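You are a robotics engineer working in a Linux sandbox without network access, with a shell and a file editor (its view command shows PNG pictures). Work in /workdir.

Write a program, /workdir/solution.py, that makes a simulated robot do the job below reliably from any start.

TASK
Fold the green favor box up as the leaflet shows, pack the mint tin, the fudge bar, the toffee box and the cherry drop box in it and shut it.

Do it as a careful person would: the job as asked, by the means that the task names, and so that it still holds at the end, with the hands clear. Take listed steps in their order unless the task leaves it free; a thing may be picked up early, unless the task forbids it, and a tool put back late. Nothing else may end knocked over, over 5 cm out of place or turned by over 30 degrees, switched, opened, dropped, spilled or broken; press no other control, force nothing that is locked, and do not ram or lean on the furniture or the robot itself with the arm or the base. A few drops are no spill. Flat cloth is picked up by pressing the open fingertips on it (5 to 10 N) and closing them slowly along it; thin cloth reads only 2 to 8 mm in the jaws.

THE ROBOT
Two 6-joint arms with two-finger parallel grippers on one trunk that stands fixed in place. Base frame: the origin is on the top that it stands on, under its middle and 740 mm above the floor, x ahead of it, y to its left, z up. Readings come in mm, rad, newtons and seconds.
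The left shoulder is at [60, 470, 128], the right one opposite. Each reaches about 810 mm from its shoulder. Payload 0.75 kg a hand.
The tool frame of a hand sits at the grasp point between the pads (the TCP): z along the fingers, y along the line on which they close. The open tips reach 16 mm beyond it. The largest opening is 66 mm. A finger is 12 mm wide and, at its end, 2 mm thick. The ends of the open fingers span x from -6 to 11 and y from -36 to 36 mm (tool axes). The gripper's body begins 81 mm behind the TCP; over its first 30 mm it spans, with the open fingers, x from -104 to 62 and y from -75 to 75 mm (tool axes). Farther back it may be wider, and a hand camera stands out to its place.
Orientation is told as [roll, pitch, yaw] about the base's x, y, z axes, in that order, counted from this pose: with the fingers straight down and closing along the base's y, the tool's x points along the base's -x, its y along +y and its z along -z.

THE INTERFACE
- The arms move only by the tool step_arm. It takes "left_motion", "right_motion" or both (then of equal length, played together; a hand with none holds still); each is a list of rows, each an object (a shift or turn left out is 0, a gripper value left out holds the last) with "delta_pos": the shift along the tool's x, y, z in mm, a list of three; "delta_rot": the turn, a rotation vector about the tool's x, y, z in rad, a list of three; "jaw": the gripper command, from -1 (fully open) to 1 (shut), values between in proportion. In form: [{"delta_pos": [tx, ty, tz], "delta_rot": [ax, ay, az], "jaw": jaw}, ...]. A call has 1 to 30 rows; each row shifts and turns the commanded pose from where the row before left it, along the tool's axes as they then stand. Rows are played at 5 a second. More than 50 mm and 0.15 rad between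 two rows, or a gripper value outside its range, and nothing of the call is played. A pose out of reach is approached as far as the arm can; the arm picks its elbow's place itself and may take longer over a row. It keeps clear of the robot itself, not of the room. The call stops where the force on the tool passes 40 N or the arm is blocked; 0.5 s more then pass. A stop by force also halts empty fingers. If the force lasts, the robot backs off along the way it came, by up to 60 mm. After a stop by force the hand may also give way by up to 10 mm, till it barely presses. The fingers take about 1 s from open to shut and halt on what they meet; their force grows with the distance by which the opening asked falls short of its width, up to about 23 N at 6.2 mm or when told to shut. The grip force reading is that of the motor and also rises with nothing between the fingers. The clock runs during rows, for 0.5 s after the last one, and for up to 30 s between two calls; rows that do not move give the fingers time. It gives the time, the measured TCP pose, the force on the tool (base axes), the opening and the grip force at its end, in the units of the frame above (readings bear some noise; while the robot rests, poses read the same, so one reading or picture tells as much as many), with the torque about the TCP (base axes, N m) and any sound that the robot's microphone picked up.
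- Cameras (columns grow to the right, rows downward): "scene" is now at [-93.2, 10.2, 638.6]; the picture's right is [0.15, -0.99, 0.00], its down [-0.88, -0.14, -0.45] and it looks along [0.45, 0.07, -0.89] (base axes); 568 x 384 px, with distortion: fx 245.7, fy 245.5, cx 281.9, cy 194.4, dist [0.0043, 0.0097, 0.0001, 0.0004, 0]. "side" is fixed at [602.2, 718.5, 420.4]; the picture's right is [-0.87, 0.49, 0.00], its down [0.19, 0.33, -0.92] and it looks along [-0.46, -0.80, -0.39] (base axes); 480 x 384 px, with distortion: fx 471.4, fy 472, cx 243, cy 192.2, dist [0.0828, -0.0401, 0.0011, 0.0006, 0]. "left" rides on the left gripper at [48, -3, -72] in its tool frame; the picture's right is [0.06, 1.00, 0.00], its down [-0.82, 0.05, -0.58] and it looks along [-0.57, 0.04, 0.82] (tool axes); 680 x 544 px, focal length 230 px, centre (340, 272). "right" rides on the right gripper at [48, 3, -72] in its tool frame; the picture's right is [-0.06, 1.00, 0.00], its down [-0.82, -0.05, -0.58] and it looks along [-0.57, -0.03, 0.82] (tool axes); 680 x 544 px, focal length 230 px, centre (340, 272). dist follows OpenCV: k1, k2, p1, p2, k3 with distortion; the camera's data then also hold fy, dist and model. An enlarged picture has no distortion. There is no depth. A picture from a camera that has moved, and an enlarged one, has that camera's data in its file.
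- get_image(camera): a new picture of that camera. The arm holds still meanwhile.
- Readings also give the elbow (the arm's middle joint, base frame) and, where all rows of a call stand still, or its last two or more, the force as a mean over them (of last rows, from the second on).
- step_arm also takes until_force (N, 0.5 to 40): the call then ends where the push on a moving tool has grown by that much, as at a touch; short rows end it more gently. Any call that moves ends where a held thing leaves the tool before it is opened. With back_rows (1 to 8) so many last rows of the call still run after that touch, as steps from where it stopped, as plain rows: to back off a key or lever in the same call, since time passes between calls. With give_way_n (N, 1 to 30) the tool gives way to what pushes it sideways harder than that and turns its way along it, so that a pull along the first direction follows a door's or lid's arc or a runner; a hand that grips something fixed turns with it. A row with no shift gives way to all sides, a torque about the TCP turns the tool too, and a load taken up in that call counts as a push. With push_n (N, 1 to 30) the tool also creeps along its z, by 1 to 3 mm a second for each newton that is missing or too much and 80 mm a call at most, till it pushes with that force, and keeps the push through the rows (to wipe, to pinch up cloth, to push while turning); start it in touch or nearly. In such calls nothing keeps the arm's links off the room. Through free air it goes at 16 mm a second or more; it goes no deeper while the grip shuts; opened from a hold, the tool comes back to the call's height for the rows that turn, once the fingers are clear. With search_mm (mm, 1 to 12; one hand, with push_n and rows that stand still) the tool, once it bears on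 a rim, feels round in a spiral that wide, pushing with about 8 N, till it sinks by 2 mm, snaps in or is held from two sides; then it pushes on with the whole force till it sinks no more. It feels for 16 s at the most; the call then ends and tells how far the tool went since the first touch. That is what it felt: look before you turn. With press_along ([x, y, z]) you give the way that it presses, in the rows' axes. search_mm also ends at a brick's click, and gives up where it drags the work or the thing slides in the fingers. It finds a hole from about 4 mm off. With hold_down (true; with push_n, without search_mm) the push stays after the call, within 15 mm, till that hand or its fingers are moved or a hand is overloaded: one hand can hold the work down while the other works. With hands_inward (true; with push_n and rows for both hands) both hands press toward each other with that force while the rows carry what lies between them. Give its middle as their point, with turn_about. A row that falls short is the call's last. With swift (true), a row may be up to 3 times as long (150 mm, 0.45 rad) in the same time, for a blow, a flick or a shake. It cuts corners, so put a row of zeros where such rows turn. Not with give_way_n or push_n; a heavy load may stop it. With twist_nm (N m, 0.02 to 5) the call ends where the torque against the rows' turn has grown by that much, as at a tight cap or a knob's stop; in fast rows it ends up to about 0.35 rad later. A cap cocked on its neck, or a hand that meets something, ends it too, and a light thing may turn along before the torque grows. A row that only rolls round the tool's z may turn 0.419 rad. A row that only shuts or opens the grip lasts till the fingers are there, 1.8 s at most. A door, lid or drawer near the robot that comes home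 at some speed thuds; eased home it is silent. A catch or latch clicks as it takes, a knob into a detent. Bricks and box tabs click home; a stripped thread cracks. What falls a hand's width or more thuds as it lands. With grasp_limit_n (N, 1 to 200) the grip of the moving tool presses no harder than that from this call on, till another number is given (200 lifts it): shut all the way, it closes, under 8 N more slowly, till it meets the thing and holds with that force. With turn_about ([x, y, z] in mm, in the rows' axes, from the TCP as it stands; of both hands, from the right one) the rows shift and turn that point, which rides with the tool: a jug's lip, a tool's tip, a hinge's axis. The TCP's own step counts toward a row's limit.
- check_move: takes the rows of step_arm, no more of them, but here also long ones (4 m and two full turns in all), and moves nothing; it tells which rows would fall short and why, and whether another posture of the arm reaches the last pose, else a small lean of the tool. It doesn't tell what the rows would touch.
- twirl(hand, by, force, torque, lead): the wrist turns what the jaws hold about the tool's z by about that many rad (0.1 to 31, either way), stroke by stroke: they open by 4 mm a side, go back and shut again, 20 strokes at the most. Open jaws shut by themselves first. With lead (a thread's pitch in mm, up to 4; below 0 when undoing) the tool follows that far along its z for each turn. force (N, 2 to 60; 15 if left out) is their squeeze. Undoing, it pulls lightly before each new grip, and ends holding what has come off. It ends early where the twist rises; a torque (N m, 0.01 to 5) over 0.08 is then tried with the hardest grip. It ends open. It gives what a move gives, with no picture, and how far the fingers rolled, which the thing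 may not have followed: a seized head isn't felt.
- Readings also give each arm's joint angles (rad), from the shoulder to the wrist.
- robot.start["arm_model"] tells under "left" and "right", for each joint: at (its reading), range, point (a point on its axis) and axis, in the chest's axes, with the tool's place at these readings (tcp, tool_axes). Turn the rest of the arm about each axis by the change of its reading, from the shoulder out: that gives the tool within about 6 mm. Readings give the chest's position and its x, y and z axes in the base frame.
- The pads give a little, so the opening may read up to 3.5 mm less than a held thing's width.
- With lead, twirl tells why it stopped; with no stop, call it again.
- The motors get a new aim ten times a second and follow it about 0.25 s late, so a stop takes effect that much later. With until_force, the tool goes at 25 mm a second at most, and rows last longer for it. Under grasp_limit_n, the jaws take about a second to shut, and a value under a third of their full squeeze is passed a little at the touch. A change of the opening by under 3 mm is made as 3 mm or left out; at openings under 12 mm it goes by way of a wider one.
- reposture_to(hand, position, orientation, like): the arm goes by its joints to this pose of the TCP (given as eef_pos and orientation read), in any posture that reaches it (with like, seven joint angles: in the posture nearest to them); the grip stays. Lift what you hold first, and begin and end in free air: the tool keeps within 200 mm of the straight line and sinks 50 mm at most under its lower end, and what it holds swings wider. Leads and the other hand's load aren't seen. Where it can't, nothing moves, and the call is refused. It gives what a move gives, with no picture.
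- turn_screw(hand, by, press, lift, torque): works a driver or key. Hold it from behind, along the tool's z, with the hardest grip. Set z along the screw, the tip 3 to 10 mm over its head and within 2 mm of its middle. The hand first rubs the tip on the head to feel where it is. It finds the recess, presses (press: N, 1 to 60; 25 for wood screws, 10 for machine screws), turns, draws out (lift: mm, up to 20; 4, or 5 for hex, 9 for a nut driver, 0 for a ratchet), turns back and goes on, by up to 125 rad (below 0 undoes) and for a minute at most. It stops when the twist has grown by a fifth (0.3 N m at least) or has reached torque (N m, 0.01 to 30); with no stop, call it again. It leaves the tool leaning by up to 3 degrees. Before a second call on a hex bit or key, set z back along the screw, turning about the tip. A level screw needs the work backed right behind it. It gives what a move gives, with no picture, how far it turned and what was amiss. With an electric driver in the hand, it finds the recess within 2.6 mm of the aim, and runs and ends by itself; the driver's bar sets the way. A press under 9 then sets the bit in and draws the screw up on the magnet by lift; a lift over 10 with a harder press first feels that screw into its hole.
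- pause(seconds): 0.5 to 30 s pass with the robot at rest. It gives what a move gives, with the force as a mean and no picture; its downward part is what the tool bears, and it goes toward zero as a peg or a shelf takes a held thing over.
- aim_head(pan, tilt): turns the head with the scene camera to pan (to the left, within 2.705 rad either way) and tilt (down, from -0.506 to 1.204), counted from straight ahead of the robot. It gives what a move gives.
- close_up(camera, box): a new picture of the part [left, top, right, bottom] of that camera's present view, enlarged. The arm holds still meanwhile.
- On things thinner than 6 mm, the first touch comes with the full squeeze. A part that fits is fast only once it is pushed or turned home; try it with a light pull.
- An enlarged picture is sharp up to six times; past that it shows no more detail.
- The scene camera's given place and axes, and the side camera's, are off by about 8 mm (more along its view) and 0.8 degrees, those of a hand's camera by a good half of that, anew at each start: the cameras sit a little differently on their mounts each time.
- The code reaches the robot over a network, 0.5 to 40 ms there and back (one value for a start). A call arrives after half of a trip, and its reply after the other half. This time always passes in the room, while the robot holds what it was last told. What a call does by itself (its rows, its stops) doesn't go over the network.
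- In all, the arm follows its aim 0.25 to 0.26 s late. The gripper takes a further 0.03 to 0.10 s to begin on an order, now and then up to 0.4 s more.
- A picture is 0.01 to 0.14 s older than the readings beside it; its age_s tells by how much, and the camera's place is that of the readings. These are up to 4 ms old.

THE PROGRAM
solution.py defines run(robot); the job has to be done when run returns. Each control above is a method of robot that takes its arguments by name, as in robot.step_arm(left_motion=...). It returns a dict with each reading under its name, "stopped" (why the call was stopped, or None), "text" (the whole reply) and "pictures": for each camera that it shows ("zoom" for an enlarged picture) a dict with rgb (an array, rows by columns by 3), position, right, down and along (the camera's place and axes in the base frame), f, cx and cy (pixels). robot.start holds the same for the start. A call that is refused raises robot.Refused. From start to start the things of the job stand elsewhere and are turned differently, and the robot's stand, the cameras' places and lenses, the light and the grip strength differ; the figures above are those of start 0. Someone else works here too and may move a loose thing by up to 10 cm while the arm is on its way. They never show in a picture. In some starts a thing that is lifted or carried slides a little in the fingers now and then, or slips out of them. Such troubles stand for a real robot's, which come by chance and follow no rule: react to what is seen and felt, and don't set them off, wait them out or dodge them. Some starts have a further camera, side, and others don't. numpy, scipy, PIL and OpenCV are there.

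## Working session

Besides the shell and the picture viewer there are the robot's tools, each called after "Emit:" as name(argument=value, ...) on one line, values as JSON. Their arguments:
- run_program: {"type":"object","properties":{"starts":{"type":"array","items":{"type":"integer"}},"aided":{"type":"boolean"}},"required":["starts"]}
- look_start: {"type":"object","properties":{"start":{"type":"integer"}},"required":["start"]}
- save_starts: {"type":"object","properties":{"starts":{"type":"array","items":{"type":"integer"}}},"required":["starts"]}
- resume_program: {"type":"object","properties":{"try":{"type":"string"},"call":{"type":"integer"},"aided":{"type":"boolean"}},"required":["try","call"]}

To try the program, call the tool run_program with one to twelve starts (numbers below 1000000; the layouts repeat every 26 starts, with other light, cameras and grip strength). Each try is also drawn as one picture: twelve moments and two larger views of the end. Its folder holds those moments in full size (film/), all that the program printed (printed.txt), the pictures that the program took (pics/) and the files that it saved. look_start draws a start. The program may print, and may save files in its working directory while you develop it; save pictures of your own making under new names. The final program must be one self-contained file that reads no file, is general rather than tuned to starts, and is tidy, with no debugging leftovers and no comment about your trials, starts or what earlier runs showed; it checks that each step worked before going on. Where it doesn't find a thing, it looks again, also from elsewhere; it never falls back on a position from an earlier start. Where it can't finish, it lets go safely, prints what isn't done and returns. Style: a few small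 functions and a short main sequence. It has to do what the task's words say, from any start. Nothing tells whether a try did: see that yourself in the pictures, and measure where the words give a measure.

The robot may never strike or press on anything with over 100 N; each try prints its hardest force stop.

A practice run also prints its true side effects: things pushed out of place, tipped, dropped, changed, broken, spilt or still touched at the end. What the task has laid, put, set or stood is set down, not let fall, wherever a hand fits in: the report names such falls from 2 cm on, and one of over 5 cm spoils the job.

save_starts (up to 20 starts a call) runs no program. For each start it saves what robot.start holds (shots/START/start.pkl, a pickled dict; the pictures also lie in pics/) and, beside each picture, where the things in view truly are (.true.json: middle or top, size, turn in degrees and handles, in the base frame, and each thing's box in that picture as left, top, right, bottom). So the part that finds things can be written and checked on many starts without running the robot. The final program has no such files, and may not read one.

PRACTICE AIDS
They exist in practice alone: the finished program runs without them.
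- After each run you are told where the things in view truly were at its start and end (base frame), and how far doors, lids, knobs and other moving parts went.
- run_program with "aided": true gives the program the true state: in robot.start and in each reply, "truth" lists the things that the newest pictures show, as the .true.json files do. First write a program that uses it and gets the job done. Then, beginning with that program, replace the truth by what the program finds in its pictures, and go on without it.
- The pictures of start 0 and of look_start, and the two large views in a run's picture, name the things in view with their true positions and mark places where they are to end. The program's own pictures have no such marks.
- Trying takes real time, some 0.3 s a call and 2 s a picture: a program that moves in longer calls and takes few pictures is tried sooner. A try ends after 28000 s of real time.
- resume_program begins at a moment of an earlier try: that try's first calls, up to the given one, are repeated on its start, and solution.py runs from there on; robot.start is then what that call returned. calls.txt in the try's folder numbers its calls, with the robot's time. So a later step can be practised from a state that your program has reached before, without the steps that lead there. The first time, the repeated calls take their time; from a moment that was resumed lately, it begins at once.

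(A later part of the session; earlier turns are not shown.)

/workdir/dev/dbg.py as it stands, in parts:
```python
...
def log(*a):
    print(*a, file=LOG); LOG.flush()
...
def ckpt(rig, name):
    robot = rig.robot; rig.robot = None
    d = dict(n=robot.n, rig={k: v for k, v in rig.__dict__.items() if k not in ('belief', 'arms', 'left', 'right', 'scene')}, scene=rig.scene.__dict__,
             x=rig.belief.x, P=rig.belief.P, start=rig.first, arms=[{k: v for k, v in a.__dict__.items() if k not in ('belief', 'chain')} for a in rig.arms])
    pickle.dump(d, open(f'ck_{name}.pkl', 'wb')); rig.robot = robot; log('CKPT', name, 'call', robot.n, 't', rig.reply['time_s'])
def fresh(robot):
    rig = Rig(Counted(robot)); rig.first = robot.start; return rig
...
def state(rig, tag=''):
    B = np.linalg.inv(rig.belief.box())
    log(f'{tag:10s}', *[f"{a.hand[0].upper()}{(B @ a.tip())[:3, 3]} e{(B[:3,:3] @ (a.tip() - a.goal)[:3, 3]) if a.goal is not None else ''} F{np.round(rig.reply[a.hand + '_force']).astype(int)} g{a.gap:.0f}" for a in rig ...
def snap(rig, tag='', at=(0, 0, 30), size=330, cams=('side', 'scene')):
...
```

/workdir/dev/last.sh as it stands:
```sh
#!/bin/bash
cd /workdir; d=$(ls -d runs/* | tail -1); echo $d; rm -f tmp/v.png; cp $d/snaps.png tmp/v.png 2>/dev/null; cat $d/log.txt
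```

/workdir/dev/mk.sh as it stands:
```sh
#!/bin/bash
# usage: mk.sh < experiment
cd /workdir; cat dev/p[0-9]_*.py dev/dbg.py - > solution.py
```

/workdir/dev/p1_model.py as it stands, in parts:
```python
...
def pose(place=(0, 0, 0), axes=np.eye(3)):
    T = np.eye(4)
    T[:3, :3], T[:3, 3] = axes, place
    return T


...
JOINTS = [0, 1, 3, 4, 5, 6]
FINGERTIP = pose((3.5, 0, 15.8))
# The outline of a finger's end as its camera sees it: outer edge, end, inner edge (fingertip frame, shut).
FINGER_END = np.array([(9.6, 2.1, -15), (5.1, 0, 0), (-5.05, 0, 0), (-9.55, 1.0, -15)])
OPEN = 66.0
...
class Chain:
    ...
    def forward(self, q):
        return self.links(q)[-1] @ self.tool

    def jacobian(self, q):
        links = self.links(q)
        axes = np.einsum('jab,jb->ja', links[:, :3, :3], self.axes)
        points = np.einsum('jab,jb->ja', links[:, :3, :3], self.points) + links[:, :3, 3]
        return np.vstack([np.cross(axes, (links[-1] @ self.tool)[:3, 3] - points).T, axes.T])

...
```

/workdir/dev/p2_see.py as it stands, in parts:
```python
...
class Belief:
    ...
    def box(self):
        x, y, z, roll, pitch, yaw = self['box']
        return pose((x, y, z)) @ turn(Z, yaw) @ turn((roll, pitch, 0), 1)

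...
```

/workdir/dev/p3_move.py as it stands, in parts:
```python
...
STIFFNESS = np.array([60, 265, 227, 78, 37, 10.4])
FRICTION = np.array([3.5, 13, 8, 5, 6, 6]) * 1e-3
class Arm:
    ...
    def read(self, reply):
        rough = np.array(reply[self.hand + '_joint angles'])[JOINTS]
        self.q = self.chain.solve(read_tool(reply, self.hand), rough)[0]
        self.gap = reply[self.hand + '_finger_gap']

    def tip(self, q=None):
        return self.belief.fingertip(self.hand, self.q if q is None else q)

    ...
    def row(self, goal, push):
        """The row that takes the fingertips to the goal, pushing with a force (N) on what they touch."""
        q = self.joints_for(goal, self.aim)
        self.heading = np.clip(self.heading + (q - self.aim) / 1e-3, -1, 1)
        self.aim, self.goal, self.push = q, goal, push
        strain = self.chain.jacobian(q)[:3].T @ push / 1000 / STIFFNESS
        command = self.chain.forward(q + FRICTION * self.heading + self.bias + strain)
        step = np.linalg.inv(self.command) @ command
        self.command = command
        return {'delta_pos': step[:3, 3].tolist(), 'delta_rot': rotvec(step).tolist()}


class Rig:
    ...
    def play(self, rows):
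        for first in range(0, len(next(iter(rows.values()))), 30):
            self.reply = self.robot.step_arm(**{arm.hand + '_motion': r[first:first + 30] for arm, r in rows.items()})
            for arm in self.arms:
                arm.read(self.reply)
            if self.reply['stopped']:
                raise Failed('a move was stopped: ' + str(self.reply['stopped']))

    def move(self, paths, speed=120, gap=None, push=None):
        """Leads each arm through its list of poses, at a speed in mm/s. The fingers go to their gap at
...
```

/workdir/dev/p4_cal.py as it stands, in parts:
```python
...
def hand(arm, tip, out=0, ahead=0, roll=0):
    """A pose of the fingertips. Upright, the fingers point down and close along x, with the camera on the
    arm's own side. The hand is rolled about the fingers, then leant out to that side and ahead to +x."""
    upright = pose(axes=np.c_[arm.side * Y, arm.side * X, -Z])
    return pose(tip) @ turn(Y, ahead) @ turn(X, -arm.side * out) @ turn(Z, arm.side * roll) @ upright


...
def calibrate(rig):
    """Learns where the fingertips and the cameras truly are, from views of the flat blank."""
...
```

Emit:
run_program(starts=[24], aided=true)

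```text
start 24: the program ran to its end; ended at 51 s after 59 calls; force stops 0; side effects: favour box is still touched; picture: runs/009_start24/film.png
truly, at the start (base frame, mm): green favor box middle [223.0, -11.0, 2.0], turned 93.0 degrees; mint tin middle [26.0, -306.0, 9.0], turned 116.0 degrees; green favor box inside top [219.0, -11.0, 3.0], turned 93.0 degrees; fudge bar middle [167.0, -274.0, 9.0], turned -66.0 degrees; toffee box middle [62.0, 231.0, 9.0], turned -8.0 degrees; cherry drop box middle [72.0, 339.0, 9.0], turned 111.0 degrees; green favor box left front ear middle [308.0, -120.0, 2.0], turned to -0.0 degrees (shut 90.0, open 0.0); green favor box right front ear middle [296.0, 107.0, 2.0], turned to -0.0 degrees (shut 90.0, open 0.0); green favor box left outer wall middle [230.0, -131.0, 2.0], turned to -0.0 degrees (shut 90.0, open 0.0); green favor box left wall top middle [231.0, -161.0, 2.0], turned to 0.0 degrees (shut 90.0, open 0.0); green favor box left inner wall middle [233.0, -190.0, 2.0], turned to 0.0 degrees (shut 90.0, open 0.0); green favor box right outer wall middle [216.0, 109.0, 2.0], turned to -0.0 degrees (shut 90.0, open 0.0); green favor box right wall top middle [215.0, 139.0, 2.0], turned to 0.0 degrees (shut 90.0, open 0.0); green favor box front wall middle [303.0, -7.0, 2.0], turned to 0.0 degrees (shut 90.0, open 0.0); green favor box right inner wall middle [213.0, 168.0, 2.0], turned to 0.0 degrees (shut 90.0, open 0.0); green favor box left back ear middle [150.0, -129.0, 2.0], turned to 0.0 degrees (shut 90.0, open 0.0)
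truly, at the end (base frame, mm): green favor box middle [221.0, -10.0, 2.0], turned 92.0 degrees; mint tin middle [26.0, -306.0, 9.0], turned 116.0 degrees; green favor box inside top [217.0, -10.0, 3.0], turned 92.0 degrees; fudge bar middle [167.0, -274.0, 9.0], turned -66.0 degrees; toffee box middle [62.0, 231.0, 9.0], turned -8.0 degrees; cherry drop box middle [72.0, 339.0, 9.0], turned 111.0 degrees; green favor box right outer wall middle [216.0, 110.0, 2.0], turned to 0.0 degrees (shut 90.0, open 0.0); green favor box front wall middle [301.0, -7.0, 2.0], turned to 0.2 degrees (shut 90.0, open 0.0); green favor box left front ear middle [304.0, -121.0, 2.0], turned to 0.0 degrees (shut 90.0, open 0.0); green favor box right wall top middle [215.0, 140.0, 2.0], turned to -0.0 degrees (shut 90.0, open 0.0); green favor box right front ear middle [296.0, 106.0, 2.0], turned to 0.0 degrees (shut 90.0, open 0.0); green favor box right back ear middle [138.0, 100.0, 2.0], turned to 0.0 degrees (shut 90.0, open 0.0); green favor box back wall middle [140.0, -13.0, 2.0], turned to 0.0 degrees (shut 90.0, open 0.0); green favor box left outer wall middle [225.0, -130.0, 2.0], turned to 0.0 degrees (shut 90.0, open 0.0); green favor box right inner wall middle [214.0, 169.0, 2.0], turned to -0.0 degrees (shut 90.0, open 0.0); green favor box left wall top middle [226.0, -160.0, 2.0], turned to 0.0 degrees (shut 90.0, open 0.0)
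truly, parts that move: green favor box left front ear turns from 90 (shut) to 0 (open) degrees: -0 at the start, -0 to -0 on the way, 0 at the end; green favor box right front ear turns from 90 (shut) to 0 (open) degrees: -0 at the start, -0 to -0 on the way, 0 at the end; green favor box left outer wall turns from 90 (shut) to 0 (open) degrees: -0 at the start, -0 to -0 on the way, 0 at the end; green favor box left wall top turns from 90 (shut) to 0 (open) degrees: 0 at the start, 0 to 0 on the way, 0 at the end; green favor box left inner wall turns from 90 (shut) to 0 (open) degrees: 0 at the start, 0 to 0 on the way, 0 at the end; green favor box right outer wall turns from 90 (shut) to 0 (open) degrees: -0 at the start, -0 to -0 on the way, 0 at the end; green favor box right wall top turns from 90 (shut) to 0 (open) degrees: 0 at the start, 0 to 0 on the way, -0 at the end; green favor box front wall turns from 90 (shut) to 0 (open) degrees: 0 at the start, 0 to 0.2 on the way, 0.2 at the end
```

```bash
/workdir/dev/last.sh
```

```text
runs/009_start24
cal 0 left 0.78 0.68 [ 2.7 -5.2  7.8]
cal 0 right 0.89 0.73 [ 1.7 -6.4  0.8]
cal 1 left 0.85 0.65 [ 1.4 -0.9 -1.3]
cal 1 right 0.88 0.6 [-4.1  1.3  1.1]
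cal 2 left 0.86 0.64 [ 0.5 -1.8 -0.8]
cal 2 right 0.88 0.64 [ 0.3  0.9 -1.2]
cal 3 left 1 0.65 [-0.6  0.5 -0.5]
cal 3 right 1 0.69 [-1.1 -1.8 -1. ]
cal 4 left 1 0.74 [ 0.2 -0.9  0.6]
cal 4 right 1 0.69 [0.1 0.9 0.4]
cal 5 left 1 0.65 [0.2 0.1 0.1]
cal 5 right 1 0.64 [ 0.1 -0.1 -0. ]
scene 0.79375 [224.1 -13.6   0.   -0.    0.    2.5]
[223.  -11.    3.2]
CKPT cal call 20 t 21.0
above      L[-1.7 62.5 24.8] e[-1.7  2.5 -0.2] F[ 1 -2  3] g0 R[ 87.  -50.5  40.7] e[ 2.  -0.5  0.7] F[-5 -8 -1] g66 | box[223.0, -11.0, 2.0]y3t0
settled    L[ 1.1 59.4 25. ] e[ 1.1 -0.6  0. ] F[ 0  0 -2] g0 R[ 85.4 -50.7  41.3] e[ 0.4 -0.7  1.3] F[ 5  8 -1] g66 | box[223.0, -11.0, 2.0]y3t0
z10        L[ 1.5 58.7 14.3] e[ 1.5 -1.3  1.1] F[ 1 -1  2] g0 R[ 85.3 -50.8  41.5] e[ 0.3 -0.8  1.5] F[ 4  8 -2] g66 | box[223.0, -11.0, 2.0]y3t0
z6         L[ 1.4 58.4 11. ] e[ 1.4 -1.6  1.8] F[0 0 3] g0 R[ 85.3 -50.9  41.6] e[ 0.3 -0.9  1.6] F[ 5  7 -2] g66 | box[223.0, -11.0, 2.0]y3t0
z4         L[ 1.6 58.6  8.2] e[ 1.6 -1.4  1. ] F[1 0 3] g0 R[ 85.2 -51.   41.8] e[ 0.2 -1.   1.8] F[ 4  6 -1] g66 | box[223.0, -11.0, 2.0]y3t0
z3         L[ 1.6 58.2  7.1] e[ 1.6 -1.8  0.9] F[1 0 3] g0 R[ 85.2 -51.1  42. ] e[ 0.2 -1.1  2. ] F[ 5  7 -1] g66 | box[223.0, -11.0, 2.0]y3t0
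z2         L[ 1.6 58.3  7. ] e[ 1.6 -1.7  1.8] F[2 1 4] g0 R[ 85.2 -51.2  42.2] e[ 0.2 -1.2  2.2] F[ 4  6 -1] g66 | box[223.0, -11.0, 2.0]y3t0
z1         L[ 1.9 57.9  6.9] e[ 1.9 -2.1  2.7] F[1 0 4] g0 R[ 85.2 -51.2  42.3] e[ 0.2 -1.2  2.3] F[ 4  6 -2] g66 | box[223.0, -12.0, 2.0]y3t0
z0         L[ 2.  58.   6.9] e[ 2.  -2.   3.7] F[0 2 7] g0 R[ 85.2 -51.3  42.5] e[ 0.2 -1.3  2.5] F[ 4  6 -2] g66 | box[223.0, -12.0, 2.0]y3t0
f3         L[ 1.5 58.6  6.9] e[ 1.5 -1.4  0.7] F[ 2 -1  0] g0 R[ 85.2 -51.5  42.5] e[ 0.2 -1.5  2.5] F[4 6 0] g66 | box[223.0, -11.0, 2.0]y3t0
f6         L[ 1.1 59.   6.8] e[ 1.1 -1.   0.6] F[2 0 0] g0 R[ 85.2 -51.6  42.7] e[ 0.2 -1.6  2.7] F[ 3  5 -1] g66 | box[223.0, -10.0, 2.0]y3t0
f9         L[ 1.  59.1  6.8] e[ 1.  -0.9  0.6] F[ 0 -3  4] g0 R[ 85.3 -51.7  42.9] e[ 0.3 -1.7  2.9] F[ 4  5 -2] g66 | box[223.0, -10.0, 2.0]y3t0
CKPT hold call 35 t 34.7
over       L[ 0.9 59.6  6.9] e[ 0.9 -0.4  0.7] F[1 0 2] g0 R[ 82.4 -48.   18. ] e[0.9 2.  0.3] F[2 3 0] g66 | box[223.0, -10.0, 2.0]y3t0
z6         L[ 0.9 59.6  6.9] e[ 0.9 -0.4  0.7] F[ 0 -1  2] g0 R[ 82.5 -47.   12.9] e[1.  3.  1.2] F[1 1 3] g66 | box[223.0, -10.0, 2.0]y3t0
z3         L[ 0.9 59.6  6.9] e[ 0.9 -0.4  0.7] F[ 1 -1  1] g0 R[ 82.2 -47.1   9.9] e[0.7 2.9 1.2] F[1 1 3] g66 | box[223.0, -10.0, 2.0]y3t0
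z2         L[ 0.9 59.6  6.9] e[ 0.9 -0.4  0.7] F[ 1 -1  2] g0 R[ 81.6 -47.4   7.3] e[ 0.1  2.6 -0.4] F[0 0 3] g66 | box[223.0, -10.0, 2.0]y3t0
z1         L[ 0.9 59.6  6.9] e[ 0.9 -0.4  0.7] F[ 0 -1  1] g0 R[ 81.4 -47.6   6.6] e[-0.1  2.4 -0.2] F[-1 -1  5] g66 | box[223.0, -10.0, 2.0]y3t0
z0         L[ 0.9 59.7  6.9] e[ 0.9 -0.3  0.7] F[0 0 1] g0 R[ 81.7 -47.6   6.5] e[0.2 2.4 0.7] F[ 2  4 12] g65 | box[223.0, -10.0, 2.0]y3t0
z-1        L[ 0.9 59.7  6.9] e[ 0.9 -0.3  0.7] F[ 0 -1  2] g0 R[ 81.7 -47.6   6.5] e[0.2 2.4 1.7] F[ 4  3 13] g65 | box[223.0, -10.0, 2.0]y3t0
z-2        L[ 0.9 59.7  6.9] e[ 0.9 -0.3  0.7] F[1 0 1] g0 R[ 81.7 -47.5   6.3] e[0.2 2.5 2.6] F[ 2  2 13] g65 | box[223.0, -10.0, 2.0]y3t0
touch      L[ 0.9 59.7  6.9] e[ 0.9 -0.3  0.7] F[1 0 1] g0 R[ 81.  -47.    6.5] e[6.5 3.  0.7] F[ 9 10  4] g66 | box[223.0, -10.0, 2.0]y3t0
push       L[ 0.9 59.7  6.9] e[ 0.9 -0.3  0.7] F[ 1 -1  1] g0 R[ 77.7 -47.6   6.5] e[7.2 2.4 0.7] F[9 9 3] g66 | box[223.0, -10.0, 2.0]y3t0
a5         L[ 0.6 59.7  6.9] e[ 0.6 -0.3  0.7] F[0 0 1] g0 R[ 71.8 -48.2   7. ] e[ 1.5  1.8 -4. ] F[ 0 -2 -4] g66 | box[221.0, -10.0, 2.0]y2t0
a10        L[ 0.5 59.7  6.9] e[ 0.5 -0.3  0.7] F[ 0 -1  1] g0 R[ 70.8 -49.1   8.8] e[ 1.   0.9 -6.4] F[ 0 -2 -5] g66 | box[221.0, -10.0, 2.0]y2t0
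a20        L[ 0.5 59.7  6.9] e[ 0.5 -0.3  0.7] F[ 0 -1  2] g0 R[ 68.  -48.7  16.2] e[ 0.5  1.3 -7.2] F[ 0  0 -4] g66 | box[221.0, -10.0, 2.0]y2t0
a40        L[ 0.4 59.7  6.9] e[ 0.4 -0.3  0.7] F[ 0 -1  1] g0 R[ 58.9 -49.2  30.9] e[-0.2  0.8 -7.3] F[ 5  9 -2] g66 | box[221.0, -10.0, 2.0]y2t0
```

View /workdir/tmp/v.png

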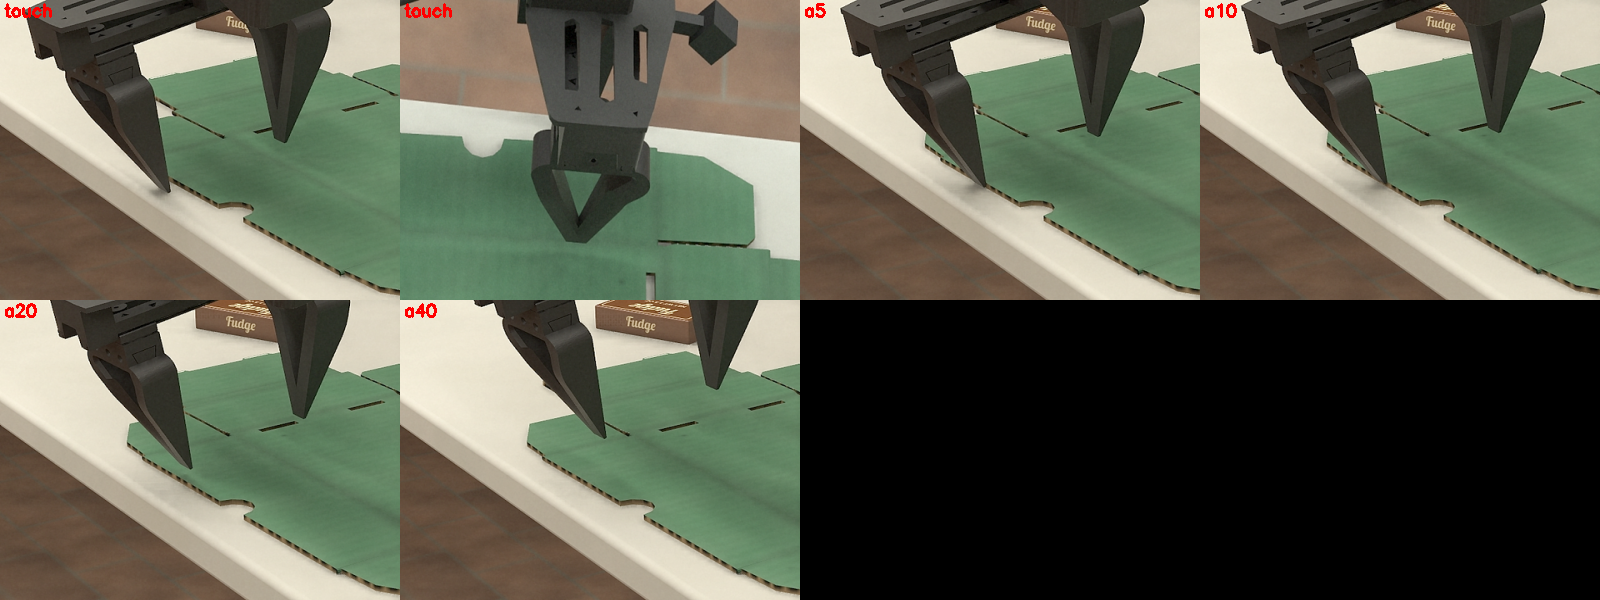

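```bash
cd /workdir; python3 - <<'EOF'
s=open('dev/p3_move.py').read()
s=s.replace("""        strain = self.chain.jacobian(q)[:3].T @ push / 1000 / STIFFNESS
        command = self.chain.forward(q + FRICTION * self.heading + self.bias + strain)
""","""        strain = self.chain.jacobian(q)[:3].T @ push / 1000 / STIFFNESS
        self.heading = np.clip(self.heading + 0.3 * strain / FRICTION, -1, 1)
        self.sent = q + FRICTION * self.heading + self.bias + strain
        command = self.chain.forward(self.sent)
""")
s=s.replace("""                arm.read(self.reply)
""","""                arm.read(self.reply)
                if arm in rows and first + 30 >= len(rows[arm]): trace(arm, self.reply)
""")
open('dev/p3_move.py','w').write(s)
s=open('dev/p1_model.py').read().replace("FINGERTIP = pose((3.5, 0, 15.8))","FINGERTIP = pose((3.5, 0, 16.4))").replace("[(9.6, 2.1, -15), (5.1, 0, 0), (-5.05, 0, 0), (-9.55, 1.0, -15)]","[(9.6, 2.1, -15.6), (5.1, 0, -0.6), (-5.05, 0, -0.6), (-9.55, 1.0, -15.6)]")
open('dev/p1_model.py','w').write(s)
EOF
cat >> dev/dbg.py <<'EOF'
TRACE = []
def trace(arm, reply):
    if hasattr(arm, 'sent'):
        TRACE.append(dict(hand=arm.hand, q=arm.q.copy(), aim=arm.aim.copy(), sent=arm.sent.copy(), heading=arm.heading.copy(), push=arm.push.copy(), t=reply['time_s'], F=reply[arm.hand + '_force']))
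        pickle.dump(TRACE, open('trace.pkl', 'wb'))
EOF
dev/mk.sh <<'EOF'
def experiment(robot):
    rig = fresh(robot); L, R = rig.arms
    calibrate(rig); ckpt(rig, 'cal')
    B = rig.belief.box()
    for out, roll in ((40, 0), (5, 90)):
        c = np.array([0, 110, 70.])
        rig.move({a: [B @ hand(a, c * (1, a.side, 1), out, 0, roll)] for a in rig.arms})
        for sp in (30, 100):
            for d in (Z, X, Y):
                for k in (15, -15):
                    rig.move({a: [B @ hand(a, (c + k * d) * (1, a.side, 1), out, 0, roll)] for a in rig.arms}, speed=sp)
                    log(sp, d * k, *[f'{(a.tip() - a.goal)[:3, 3]} {(a.q - a.sent) * 1000} {a.heading}' for a in rig.arms])
    def lower(p, out): return B @ hand(R, p, out, 0, 90) @ pose((0, 33, 0))
    rig.move({L: [B @ hand(L, (0, 30, 20), 35)], R: [lower((0, -215, 50), 20)]})
    rig.move({L: [B @ hand(L, (0, 30, 6), 35)], R: [lower((0, -212, 15), 52)]})
    rig.move({L: [B @ hand(L, (0, 30, 6), 35)]}, push={L: (0, 0, -6)}); state(rig, 'hold'); ckpt(rig, 'hold')
    rig.move({R: [lower((0, -212, 0), 52)]}, speed=30); state(rig, 'down')
    for v in (-207, -202, -197, -190):
        rig.move({R: [lower((0, v, -1), 52)]}, speed=15); snap(rig, f'v{v}', (0, -195, 10), 120, ('right',))
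    for a in (10, 20, 40, 60):
        rig.move({R: [lower((0, -93 - 95 * np.cos(np.radians(a)), 95 * np.sin(np.radians(a))), 52)]}, speed=30); snap(rig, f'a{a}', (0, -150, 20), 200, ('right',))
EOF
```

```text
(no output)
```

Emit:
run_program(starts=[24], aided=true)

```text
start 24: the program ran to its end; ended at 73 s after 66 calls; force stops 0; side effects: favour box is still touched; picture: runs/010_start24/film.png
truly, at the start (base frame, mm): green favor box middle [223.0, -11.0, 2.0], turned 93.0 degrees; mint tin middle [26.0, -306.0, 9.0], turned 116.0 degrees; green favor box inside top [219.0, -11.0, 3.0], turned 93.0 degrees; fudge bar middle [167.0, -274.0, 9.0], turned -66.0 degrees; toffee box middle [62.0, 231.0, 9.0], turned -8.0 degrees; cherry drop box middle [72.0, 339.0, 9.0], turned 111.0 degrees; green favor box left front ear middle [308.0, -120.0, 2.0], turned to -0.0 degrees (shut 90.0, open 0.0); green favor box right front ear middle [296.0, 107.0, 2.0], turned to -0.0 degrees (shut 90.0, open 0.0); green favor box left outer wall middle [230.0, -131.0, 2.0], turned to -0.0 degrees (shut 90.0, open 0.0); green favor box left wall top middle [231.0, -161.0, 2.0], turned to 0.0 degrees (shut 90.0, open 0.0); green favor box left inner wall middle [233.0, -190.0, 2.0], turned to 0.0 degrees (shut 90.0, open 0.0); green favor box right outer wall middle [216.0, 109.0, 2.0], turned to -0.0 degrees (shut 90.0, open 0.0); green favor box right wall top middle [215.0, 139.0, 2.0], turned to 0.0 degrees (shut 90.0, open 0.0); green favor box front wall middle [303.0, -7.0, 2.0], turned to 0.0 degrees (shut 90.0, open 0.0); green favor box right inner wall middle [213.0, 168.0, 2.0], turned to 0.0 degrees (shut 90.0, open 0.0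); green favor box left back ear middle [150.0, -129.0, 2.0], turned to 0.0 degrees (shut 90.0, open 0.0)
truly, at the end (base frame, mm): green favor box middle [225.0, -2.0, 2.0], turned 93.0 degrees; mint tin middle [26.0, -306.0, 9.0], turned 116.0 degrees; green favor box inside top [221.0, -2.0, 3.0], turned 93.0 degrees; fudge bar middle [167.0, -274.0, 9.0], turned -66.0 degrees; toffee box middle [62.0, 231.0, 9.0], turned -8.0 degrees; cherry drop box middle [72.0, 339.0, 9.0], turned 111.0 degrees; green favor box front wall middle [305.0, 2.0, 2.0], turned to 0.2 degrees (shut 90.0, open 0.0); green favor box back wall middle [144.0, -6.0, 2.0], turned to 0.0 degrees (shut 90.0, open 0.0); green favor box right outer wall middle [219.0, 118.0, 2.0], turned to 0.9 degrees (shut 90.0, open 0.0); green favor box left wall top middle [233.0, -151.0, 2.0], turned to 5.6 degrees (shut 90.0, open 0.0); green favor box right front ear middle [298.0, 116.0, 2.0], turned to 0.0 degrees (shut 90.0, open 0.0); green favor box right back ear middle [140.0, 108.0, 2.0], turned to 0.0 degrees (shut 90.0, open 0.0); green favor box left inner wall middle [234.0, -180.0, 6.0], turned to 3.1 degrees (shut 90.0, open 0.0); green favor box left outer wall middle [231.0, -122.0, 2.0], turned to 0.0 degrees (shut 90.0, open 0.0); green favor box right wall top middle [217.0, 148.0, 2.0], turned to -0.0 degrees (shut 90.0, open 0.0); green favor box left front ear middle [310.0, -111.0, 2.0], turned to 0.0 degrees (shut 90.0, open 0.0)
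truly, parts that move: green favor box left front ear turns from 90 (shut) to 0 (open) degrees: -0 at the start, -0 to -0 on the way, 0 at the end; green favor box right front ear turns from 90 (shut) to 0 (open) degrees: -0 at the start, -0 to -0 on the way, 0 at the end; green favor box left outer wall turns from 90 (shut) to 0 (open) degrees: -0 at the start, -0 to 0.1 on the way, 0 at the end; green favor box left wall top turns from 90 (shut) to 0 (open) degrees: 0 at the start, 0 to 15 on the way, 5.6 at the end; green favor box left inner wall turns from 90 (shut) to 0 (open) degrees: 0 at the start, 0 to 15.9 on the way, 3.1 at the end; green favor box right outer wall turns from 90 (shut) to 0 (open) degrees: -0 at the start, -0 to 1.2 on the way, 0.9 at the end; green favor box right wall top turns from 90 (shut) to 0 (open) degrees: 0 at the start, 0 to 0 on the way, -0 at the end; green favor box front wall turns from 90 (shut) to 0 (open) degrees: 0 at the start, 0 to 0.2 on the way, 0.2 at the end
```

```bash
/workdir/dev/last.sh | grep -v '^cal'
```

```text
runs/010_start24
scene 0.75 [224.  -13.4   0.    0.    0.    2.5]
CKPT cal call 20 t 21.5
30 [ 0.  0. 15.] [-1.1  1.8 -2.9] [ 4.5 14.6 12.6 -9.  -7.9 11.2] [-0.5 -1.  -1.  -1.   1.   1. ] [ 0.7 -1.8 -1.5] [-1.6 14.7  9.8  2.  -2.6 -6.9] [-1. -1. -1. -1.  1.  1.]
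30 [ -0.  -0. -15.] [1.1 0.3 0.5] [  3.7 -15.1  -7.7 -12.5   1.2   6.7] [-1.  1.  1.  1. -1. -1.] [ 2.4 -0.2  2.5] [  1.3 -20.   -8.7  -9.6   0.4   6.7] [-1.  1.  1.  1. -1. -1.]
30 [15.  0.  0.] [-1.4  0.5 -3.2] [  6.6  18.2  12.2   9.3 -10.2 -10.1] [-1. -1. -1. -1.  1.  1.] [-0.3 -0.  -1.1] [ 5.9 15.1  8.2  1.3 -8.9 -1.9] [-1. -1. -1. -1.  1.  1.]
30 [-15.  -0.  -0.] [ 0.7 -0.1 -2.2] [ -6.6  21.9 -13.5  -2.4  12.5  -5.7] [ 1. -1.  1. -1. -1.  1.] [ 1.1  0.6 -0.5] [ -1.8  16.8 -13.3 -18.2   3.5  11.1] [ 1. -1.  1.  1. -1.  1.]
30 [ 0. 15.  0.] [-1.8  0.2 -0.9] [  9.8  12.2  -5.5 -14.2  -9.6  13.3] [-1. -1.  1.  1.  1. -1.] [ 0.2  0.3 -0. ] [ 2.7 13.1 -5.2  8.  -9.3 -4.9] [-1. -1.  1.  1.  1. -1.]
30 [ -0. -15.  -0.] [-0.1  1.5 -0.2] [ -2.6 -17.4  13.2  -1.9   1.6  -2.6] [ 1.  1. -1. -1. -1.  1.] [ 0.5 -1.3  2.1] [ -4.9 -22.    9.5  -8.1   6.8   2.7] [ 1.  1. -1. -1. -1.  1.]
100 [ 0.  0. 15.] [-2.4  0.9 -2.4] [ 12.8  12.8  -2.9 -13.5 -13.1  14.5] [-1. -1.  1. -1.  1.  1.] [ 0.1 -0.5 -0.9] [ 3.6 14.9 -9.8 -5.3 -4.2  1.6] [-1. -1.  1. -1.  1.  1.]
100 [ -0.  -0. -15.] [-1.2  0.4  1.7] [  7.1 -20.7  -5.  -12.8   4.2  10.6] [-1.  1.  1.  1. -1. -1.] [2.2 0.2 3.1] [  2.4 -20.2 -13.  -22.9   4.4  22.6] [-1.  1.  1.  1. -1. -1.]
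100 [15.  0.  0.] [-2.5 -0.9 -0.9] [11.8 14.3  8.6 -0.1 -9.4 10.4] [-1. -1. -1. -1.  1.  1.] [-0.8 -1.9 -0.3] [  3.5   9.4   8.7 -14.6  -2.   17.3] [-1. -1. -1. -1.  1.  1.]
100 [-15.  -0.  -0.] [ 1.  -1.  -3.4] [ -4.2  26.1 -12.7   7.9   4.2 -13.2] [ 1. -1.  1. -1. -1.  1.] [0.  0.3 0.1] [ -1.5  13.9 -12.2 -19.2   7.4  15.3] [ 1. -1.  1.  1. -1.  1.]
100 [ 0. 15.  0.] [-2.3 -0.7 -1.6] [ 12.2  14.9  -3.5   2.4 -15.1  -2.3] [-1. -1.  1.  1.  1. -1.] [-0.8  0.9  0.1] [ 8.2 13.2 -8.6 -6.  -9.1 14.8] [-1. -1.  1.  1.  1. -1.]
100 [ -0. -15.  -0.] [ 0.3  0.9 -0.9] [ -2.4 -14.7  15.   13.8  -4.5 -18. ] [ 1.  1. -1. -1. -1.  1.] [0.3 0.2 1.8] [ -4.1 -17.6   8.3   7.    6.1  -7.1] [ 1.  1. -1. -1. -1.  1.]
30 [ 0.  0. 15.] [-0.4  0.8 -4.3] [ 3.9 25.5  4.9 -3.5  0.2 -1. ] [-0.8 -1.  -1.   0.2  1.   1. ] [ 0.3 -0.6 -2.6] [ 3.1 22.1  4.3 -0.8 -0.   1.3] [-1.  -1.  -1.  -0.3  1.   1. ]
30 [ -0.  -0. -15.] [ 1.9 -0.2  0.3] [  0.8 -12.4  -9.9  -8.    4.5   1.9] [-1.  1.  1.  1. -1. -1.] [1.8 1.3 2.4] [  2.3 -12.1 -18.2  -7.8  13.5   5.9] [-1.  1.  1.  1. -1. -1.]
30 [15.  0.  0.] [-0.6  0.  -2.4] [ 5.8 18.9  7.9 -7.2 -6.3  5.2] [-1. -1. -1.  1.  1. -1.] [-0.6  0.   0.2] [  5.3 -12.2   6.1  -6.1  -2.2   7.7] [-1.  1. -1.  1.  1. -1.]
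30 [-15.  -0.  -0.] [ 2.4  1.6 -5.9] [-7.8 24.7 -3.6 -0.8 -1.7 -9.4] [ 1. -1.  1. -1. -1.  1.] [ 1.8  0.8 -3.2] [ -1.4  26.6 -15.6  -6.3   7.6   1.1] [ 1. -1.  1. -1. -1.  1.]
30 [ 0. 15.  0.] [ 0.3  0.6 -4.1] [  7.1  22.7  -7.3 -15.5   3.8  12. ] [-1. -1.  1.  1. -1. -1.] [ 0.3  1.7 -1.7] [  7.5  22.5 -14.7 -10.2   6.4  11.9] [-1. -1.  1.  1. -1. -1.]
30 [ -0. -15.  -0.] [-0.4  0.3 -0. ] [  1.  -13.1   7.9  -3.9  -4.2   4.7] [ 1.  1. -1. -1.  1.  1.] [ 0.5 -1.   1.2] [ -1.8 -14.9   5.8  -3.5   0.7  -0.9] [ 1.  1. -1. -1.  1.  1.]
100 [ 0.  0. 15.] [-1.1  1.4 -4.7] [ 8.6 20.7 -2.7 -7.5 -8.1  8.5] [-1.  -1.   1.  -0.2  1.  -1. ] [ 2.  -0.7 -2.7] [  1.4  24.3 -14.3  -5.7   0.2   6.3] [-1.  -1.   1.  -0.2  1.  -1. ]
100 [ -0.  -0. -15.] [-0.7  0.9  1.4] [  8.5 -18.8  -5.1 -14.5   8.2  11.7] [-1.  1.  1.  1. -1. -1.] [3.2 0.6 2.8] [ -0.7 -12.9 -18.7 -10.4  14.4   6.3] [-1.  1.  1.  1. -1. -1.]
100 [15.  0.  0.] [-2.2 -0.8  0.6] [ 8.9 11.6  8.1 -4.8 -4.6 13.1] [-1. -1. -1.  1.  1. -1.] [ 1.  -2.2  0.4] [ -1.4 -13.    6.2  -5.5   3.8   3. ] [-1.  1. -1.  1.  1. -1.]
100 [-15.  -0.  -0.] [-0.3  1.2 -6. ] [-1.7 24.5 -3.   0.3  0.5 -4.8] [ 1. -1.  1. -1. -1.  1.] [ 1.9  0.1 -1.9] [ -3.4  25.2 -18.4  -4.6  15.    0.6] [ 1. -1.  1. -1. -1.  1.]
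100 [ 0. 15.  0.] [-0.7  0.5 -5.6] [  8.1  22.   -0.2 -12.6  -5.8   9.6] [-1. -1.  1.  1. -1. -1.] [ 0.6  2.  -1.9] [  6.8  26.3 -19.3  -9.5  11.4  13.2] [-1. -1.  1.  1. -1. -1.]
100 [ -0. -15.  -0.] [ 1.2  1.  -0.9] [ -4.4 -14.3  13.   -1.  -11.4   0.1] [ 1.  1. -1. -1.  1.  1.] [ 1.1 -2.   1.7] [ -4.7 -21.9  14.   -2.8  -7.2  -0.6] [ 1.  1. -1. -1.  1.  1.]
hold       L[ 0.8 29.3  5.9] e[ 0.8 -0.7 -0.1] F[ 0 -4 10] g66 R[   0.8 -189.9   42.2] e[0.8 1.8 1.2] F[1 1 3] g66 | box[223.0, -11.0, 2.0]y3t0
CKPT hold call 49 t 61.2
down       L[ 0.8 29.4  5.9] e[ 0.8 -0.6 -0.1] F[ 1 -5  9] g66 R[   0.7 -189.8   29. ] e[0.7 1.9 3. ] F[ 1 -1  5] g66 | box[223.0, -11.0, 2.0]y3t0
v-207      L[ 0.8 29.6  5.9] e[ 0.8 -0.4 -0.1] F[ 1 -6  9] g66 R[   1.9 -187.7   28.8] e[ 1.9 -1.   3.8] F[ -5 -12  10] g66 | box[223.0, -11.0, 2.0]y3t0
v-202      L[ 0.9 29.8  5.9] e[ 0.9 -0.2 -0.1] F[ 0 -1 13] g66 R[   3.1 -182.5   29. ] e[ 3.1 -0.9  4. ] F[ -3 -12   7] g66 | box[223.0, -11.0, 2.0]y3t0
v-197      L[ 1.3 31.3  6.3] e[1.3 1.3 0.3] F[-2  6 16] g66 R[   3.9 -180.4   28.6] e[ 3.9 -3.7  3.6] F[ -5 -24  15] g66 | box[224.0, -9.0, 2.0]y3t0
v-190      L[ 3.4 33.3  6. ] e[3.4 3.3 0. ] F[-1  7 17] g66 R[   5.7 -174.    28.6] e[ 5.7 -4.3  3.6] F[ -4 -23  12] g66 | box[225.0, -2.0, 1.0]y3t0 outer+=1
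a10        L[ 3.4 33.5  5.8] e[ 3.4  3.5 -0.2] F[ 0  5 15] g66 R[   1.7 -171.3   40.1] e[ 1.7 -5.1 -2.4] F[  1 -14  -4] g66 | box[225.0, -2.0, 2.0]y3t0 inner-=6 top-=5 outer+=1
a20        L[ 3.4 33.5  5.8] e[ 3.4  3.5 -0.2] F[ 1  5 15] g66 R[   1.4 -165.    57.5] e[ 1.4 -3.1 -1. ] F[ 0 -8 -3] g66 | box[225.0, -2.0, 2.0]y3t0 inner-=16 top-=15 outer+=1
a40        L[ 3.4 33.5  5.8] e[ 3.4  3.5 -0.2] F[ 1  4 15] g66 R[  -1.2 -144.8   87.2] e[-1.2  0.6  0.2] F[ 1  0 -6] g66 | box[225.0, -2.0, 2.0]y3t0 inner-=3 outer+=1 top-=6
a60        L[ 3.4 33.5  5.8] e[ 3.4  3.5 -0.2] F[ 0  4 14] g66 R[  -0.5 -120.1  108.1] e[-0.5  0.1 -0.1] F[ 0 -1 -5] g66 | box[225.0, -2.0, 2.0]y3t0 outer+=1 top-=6 inner-=3
```

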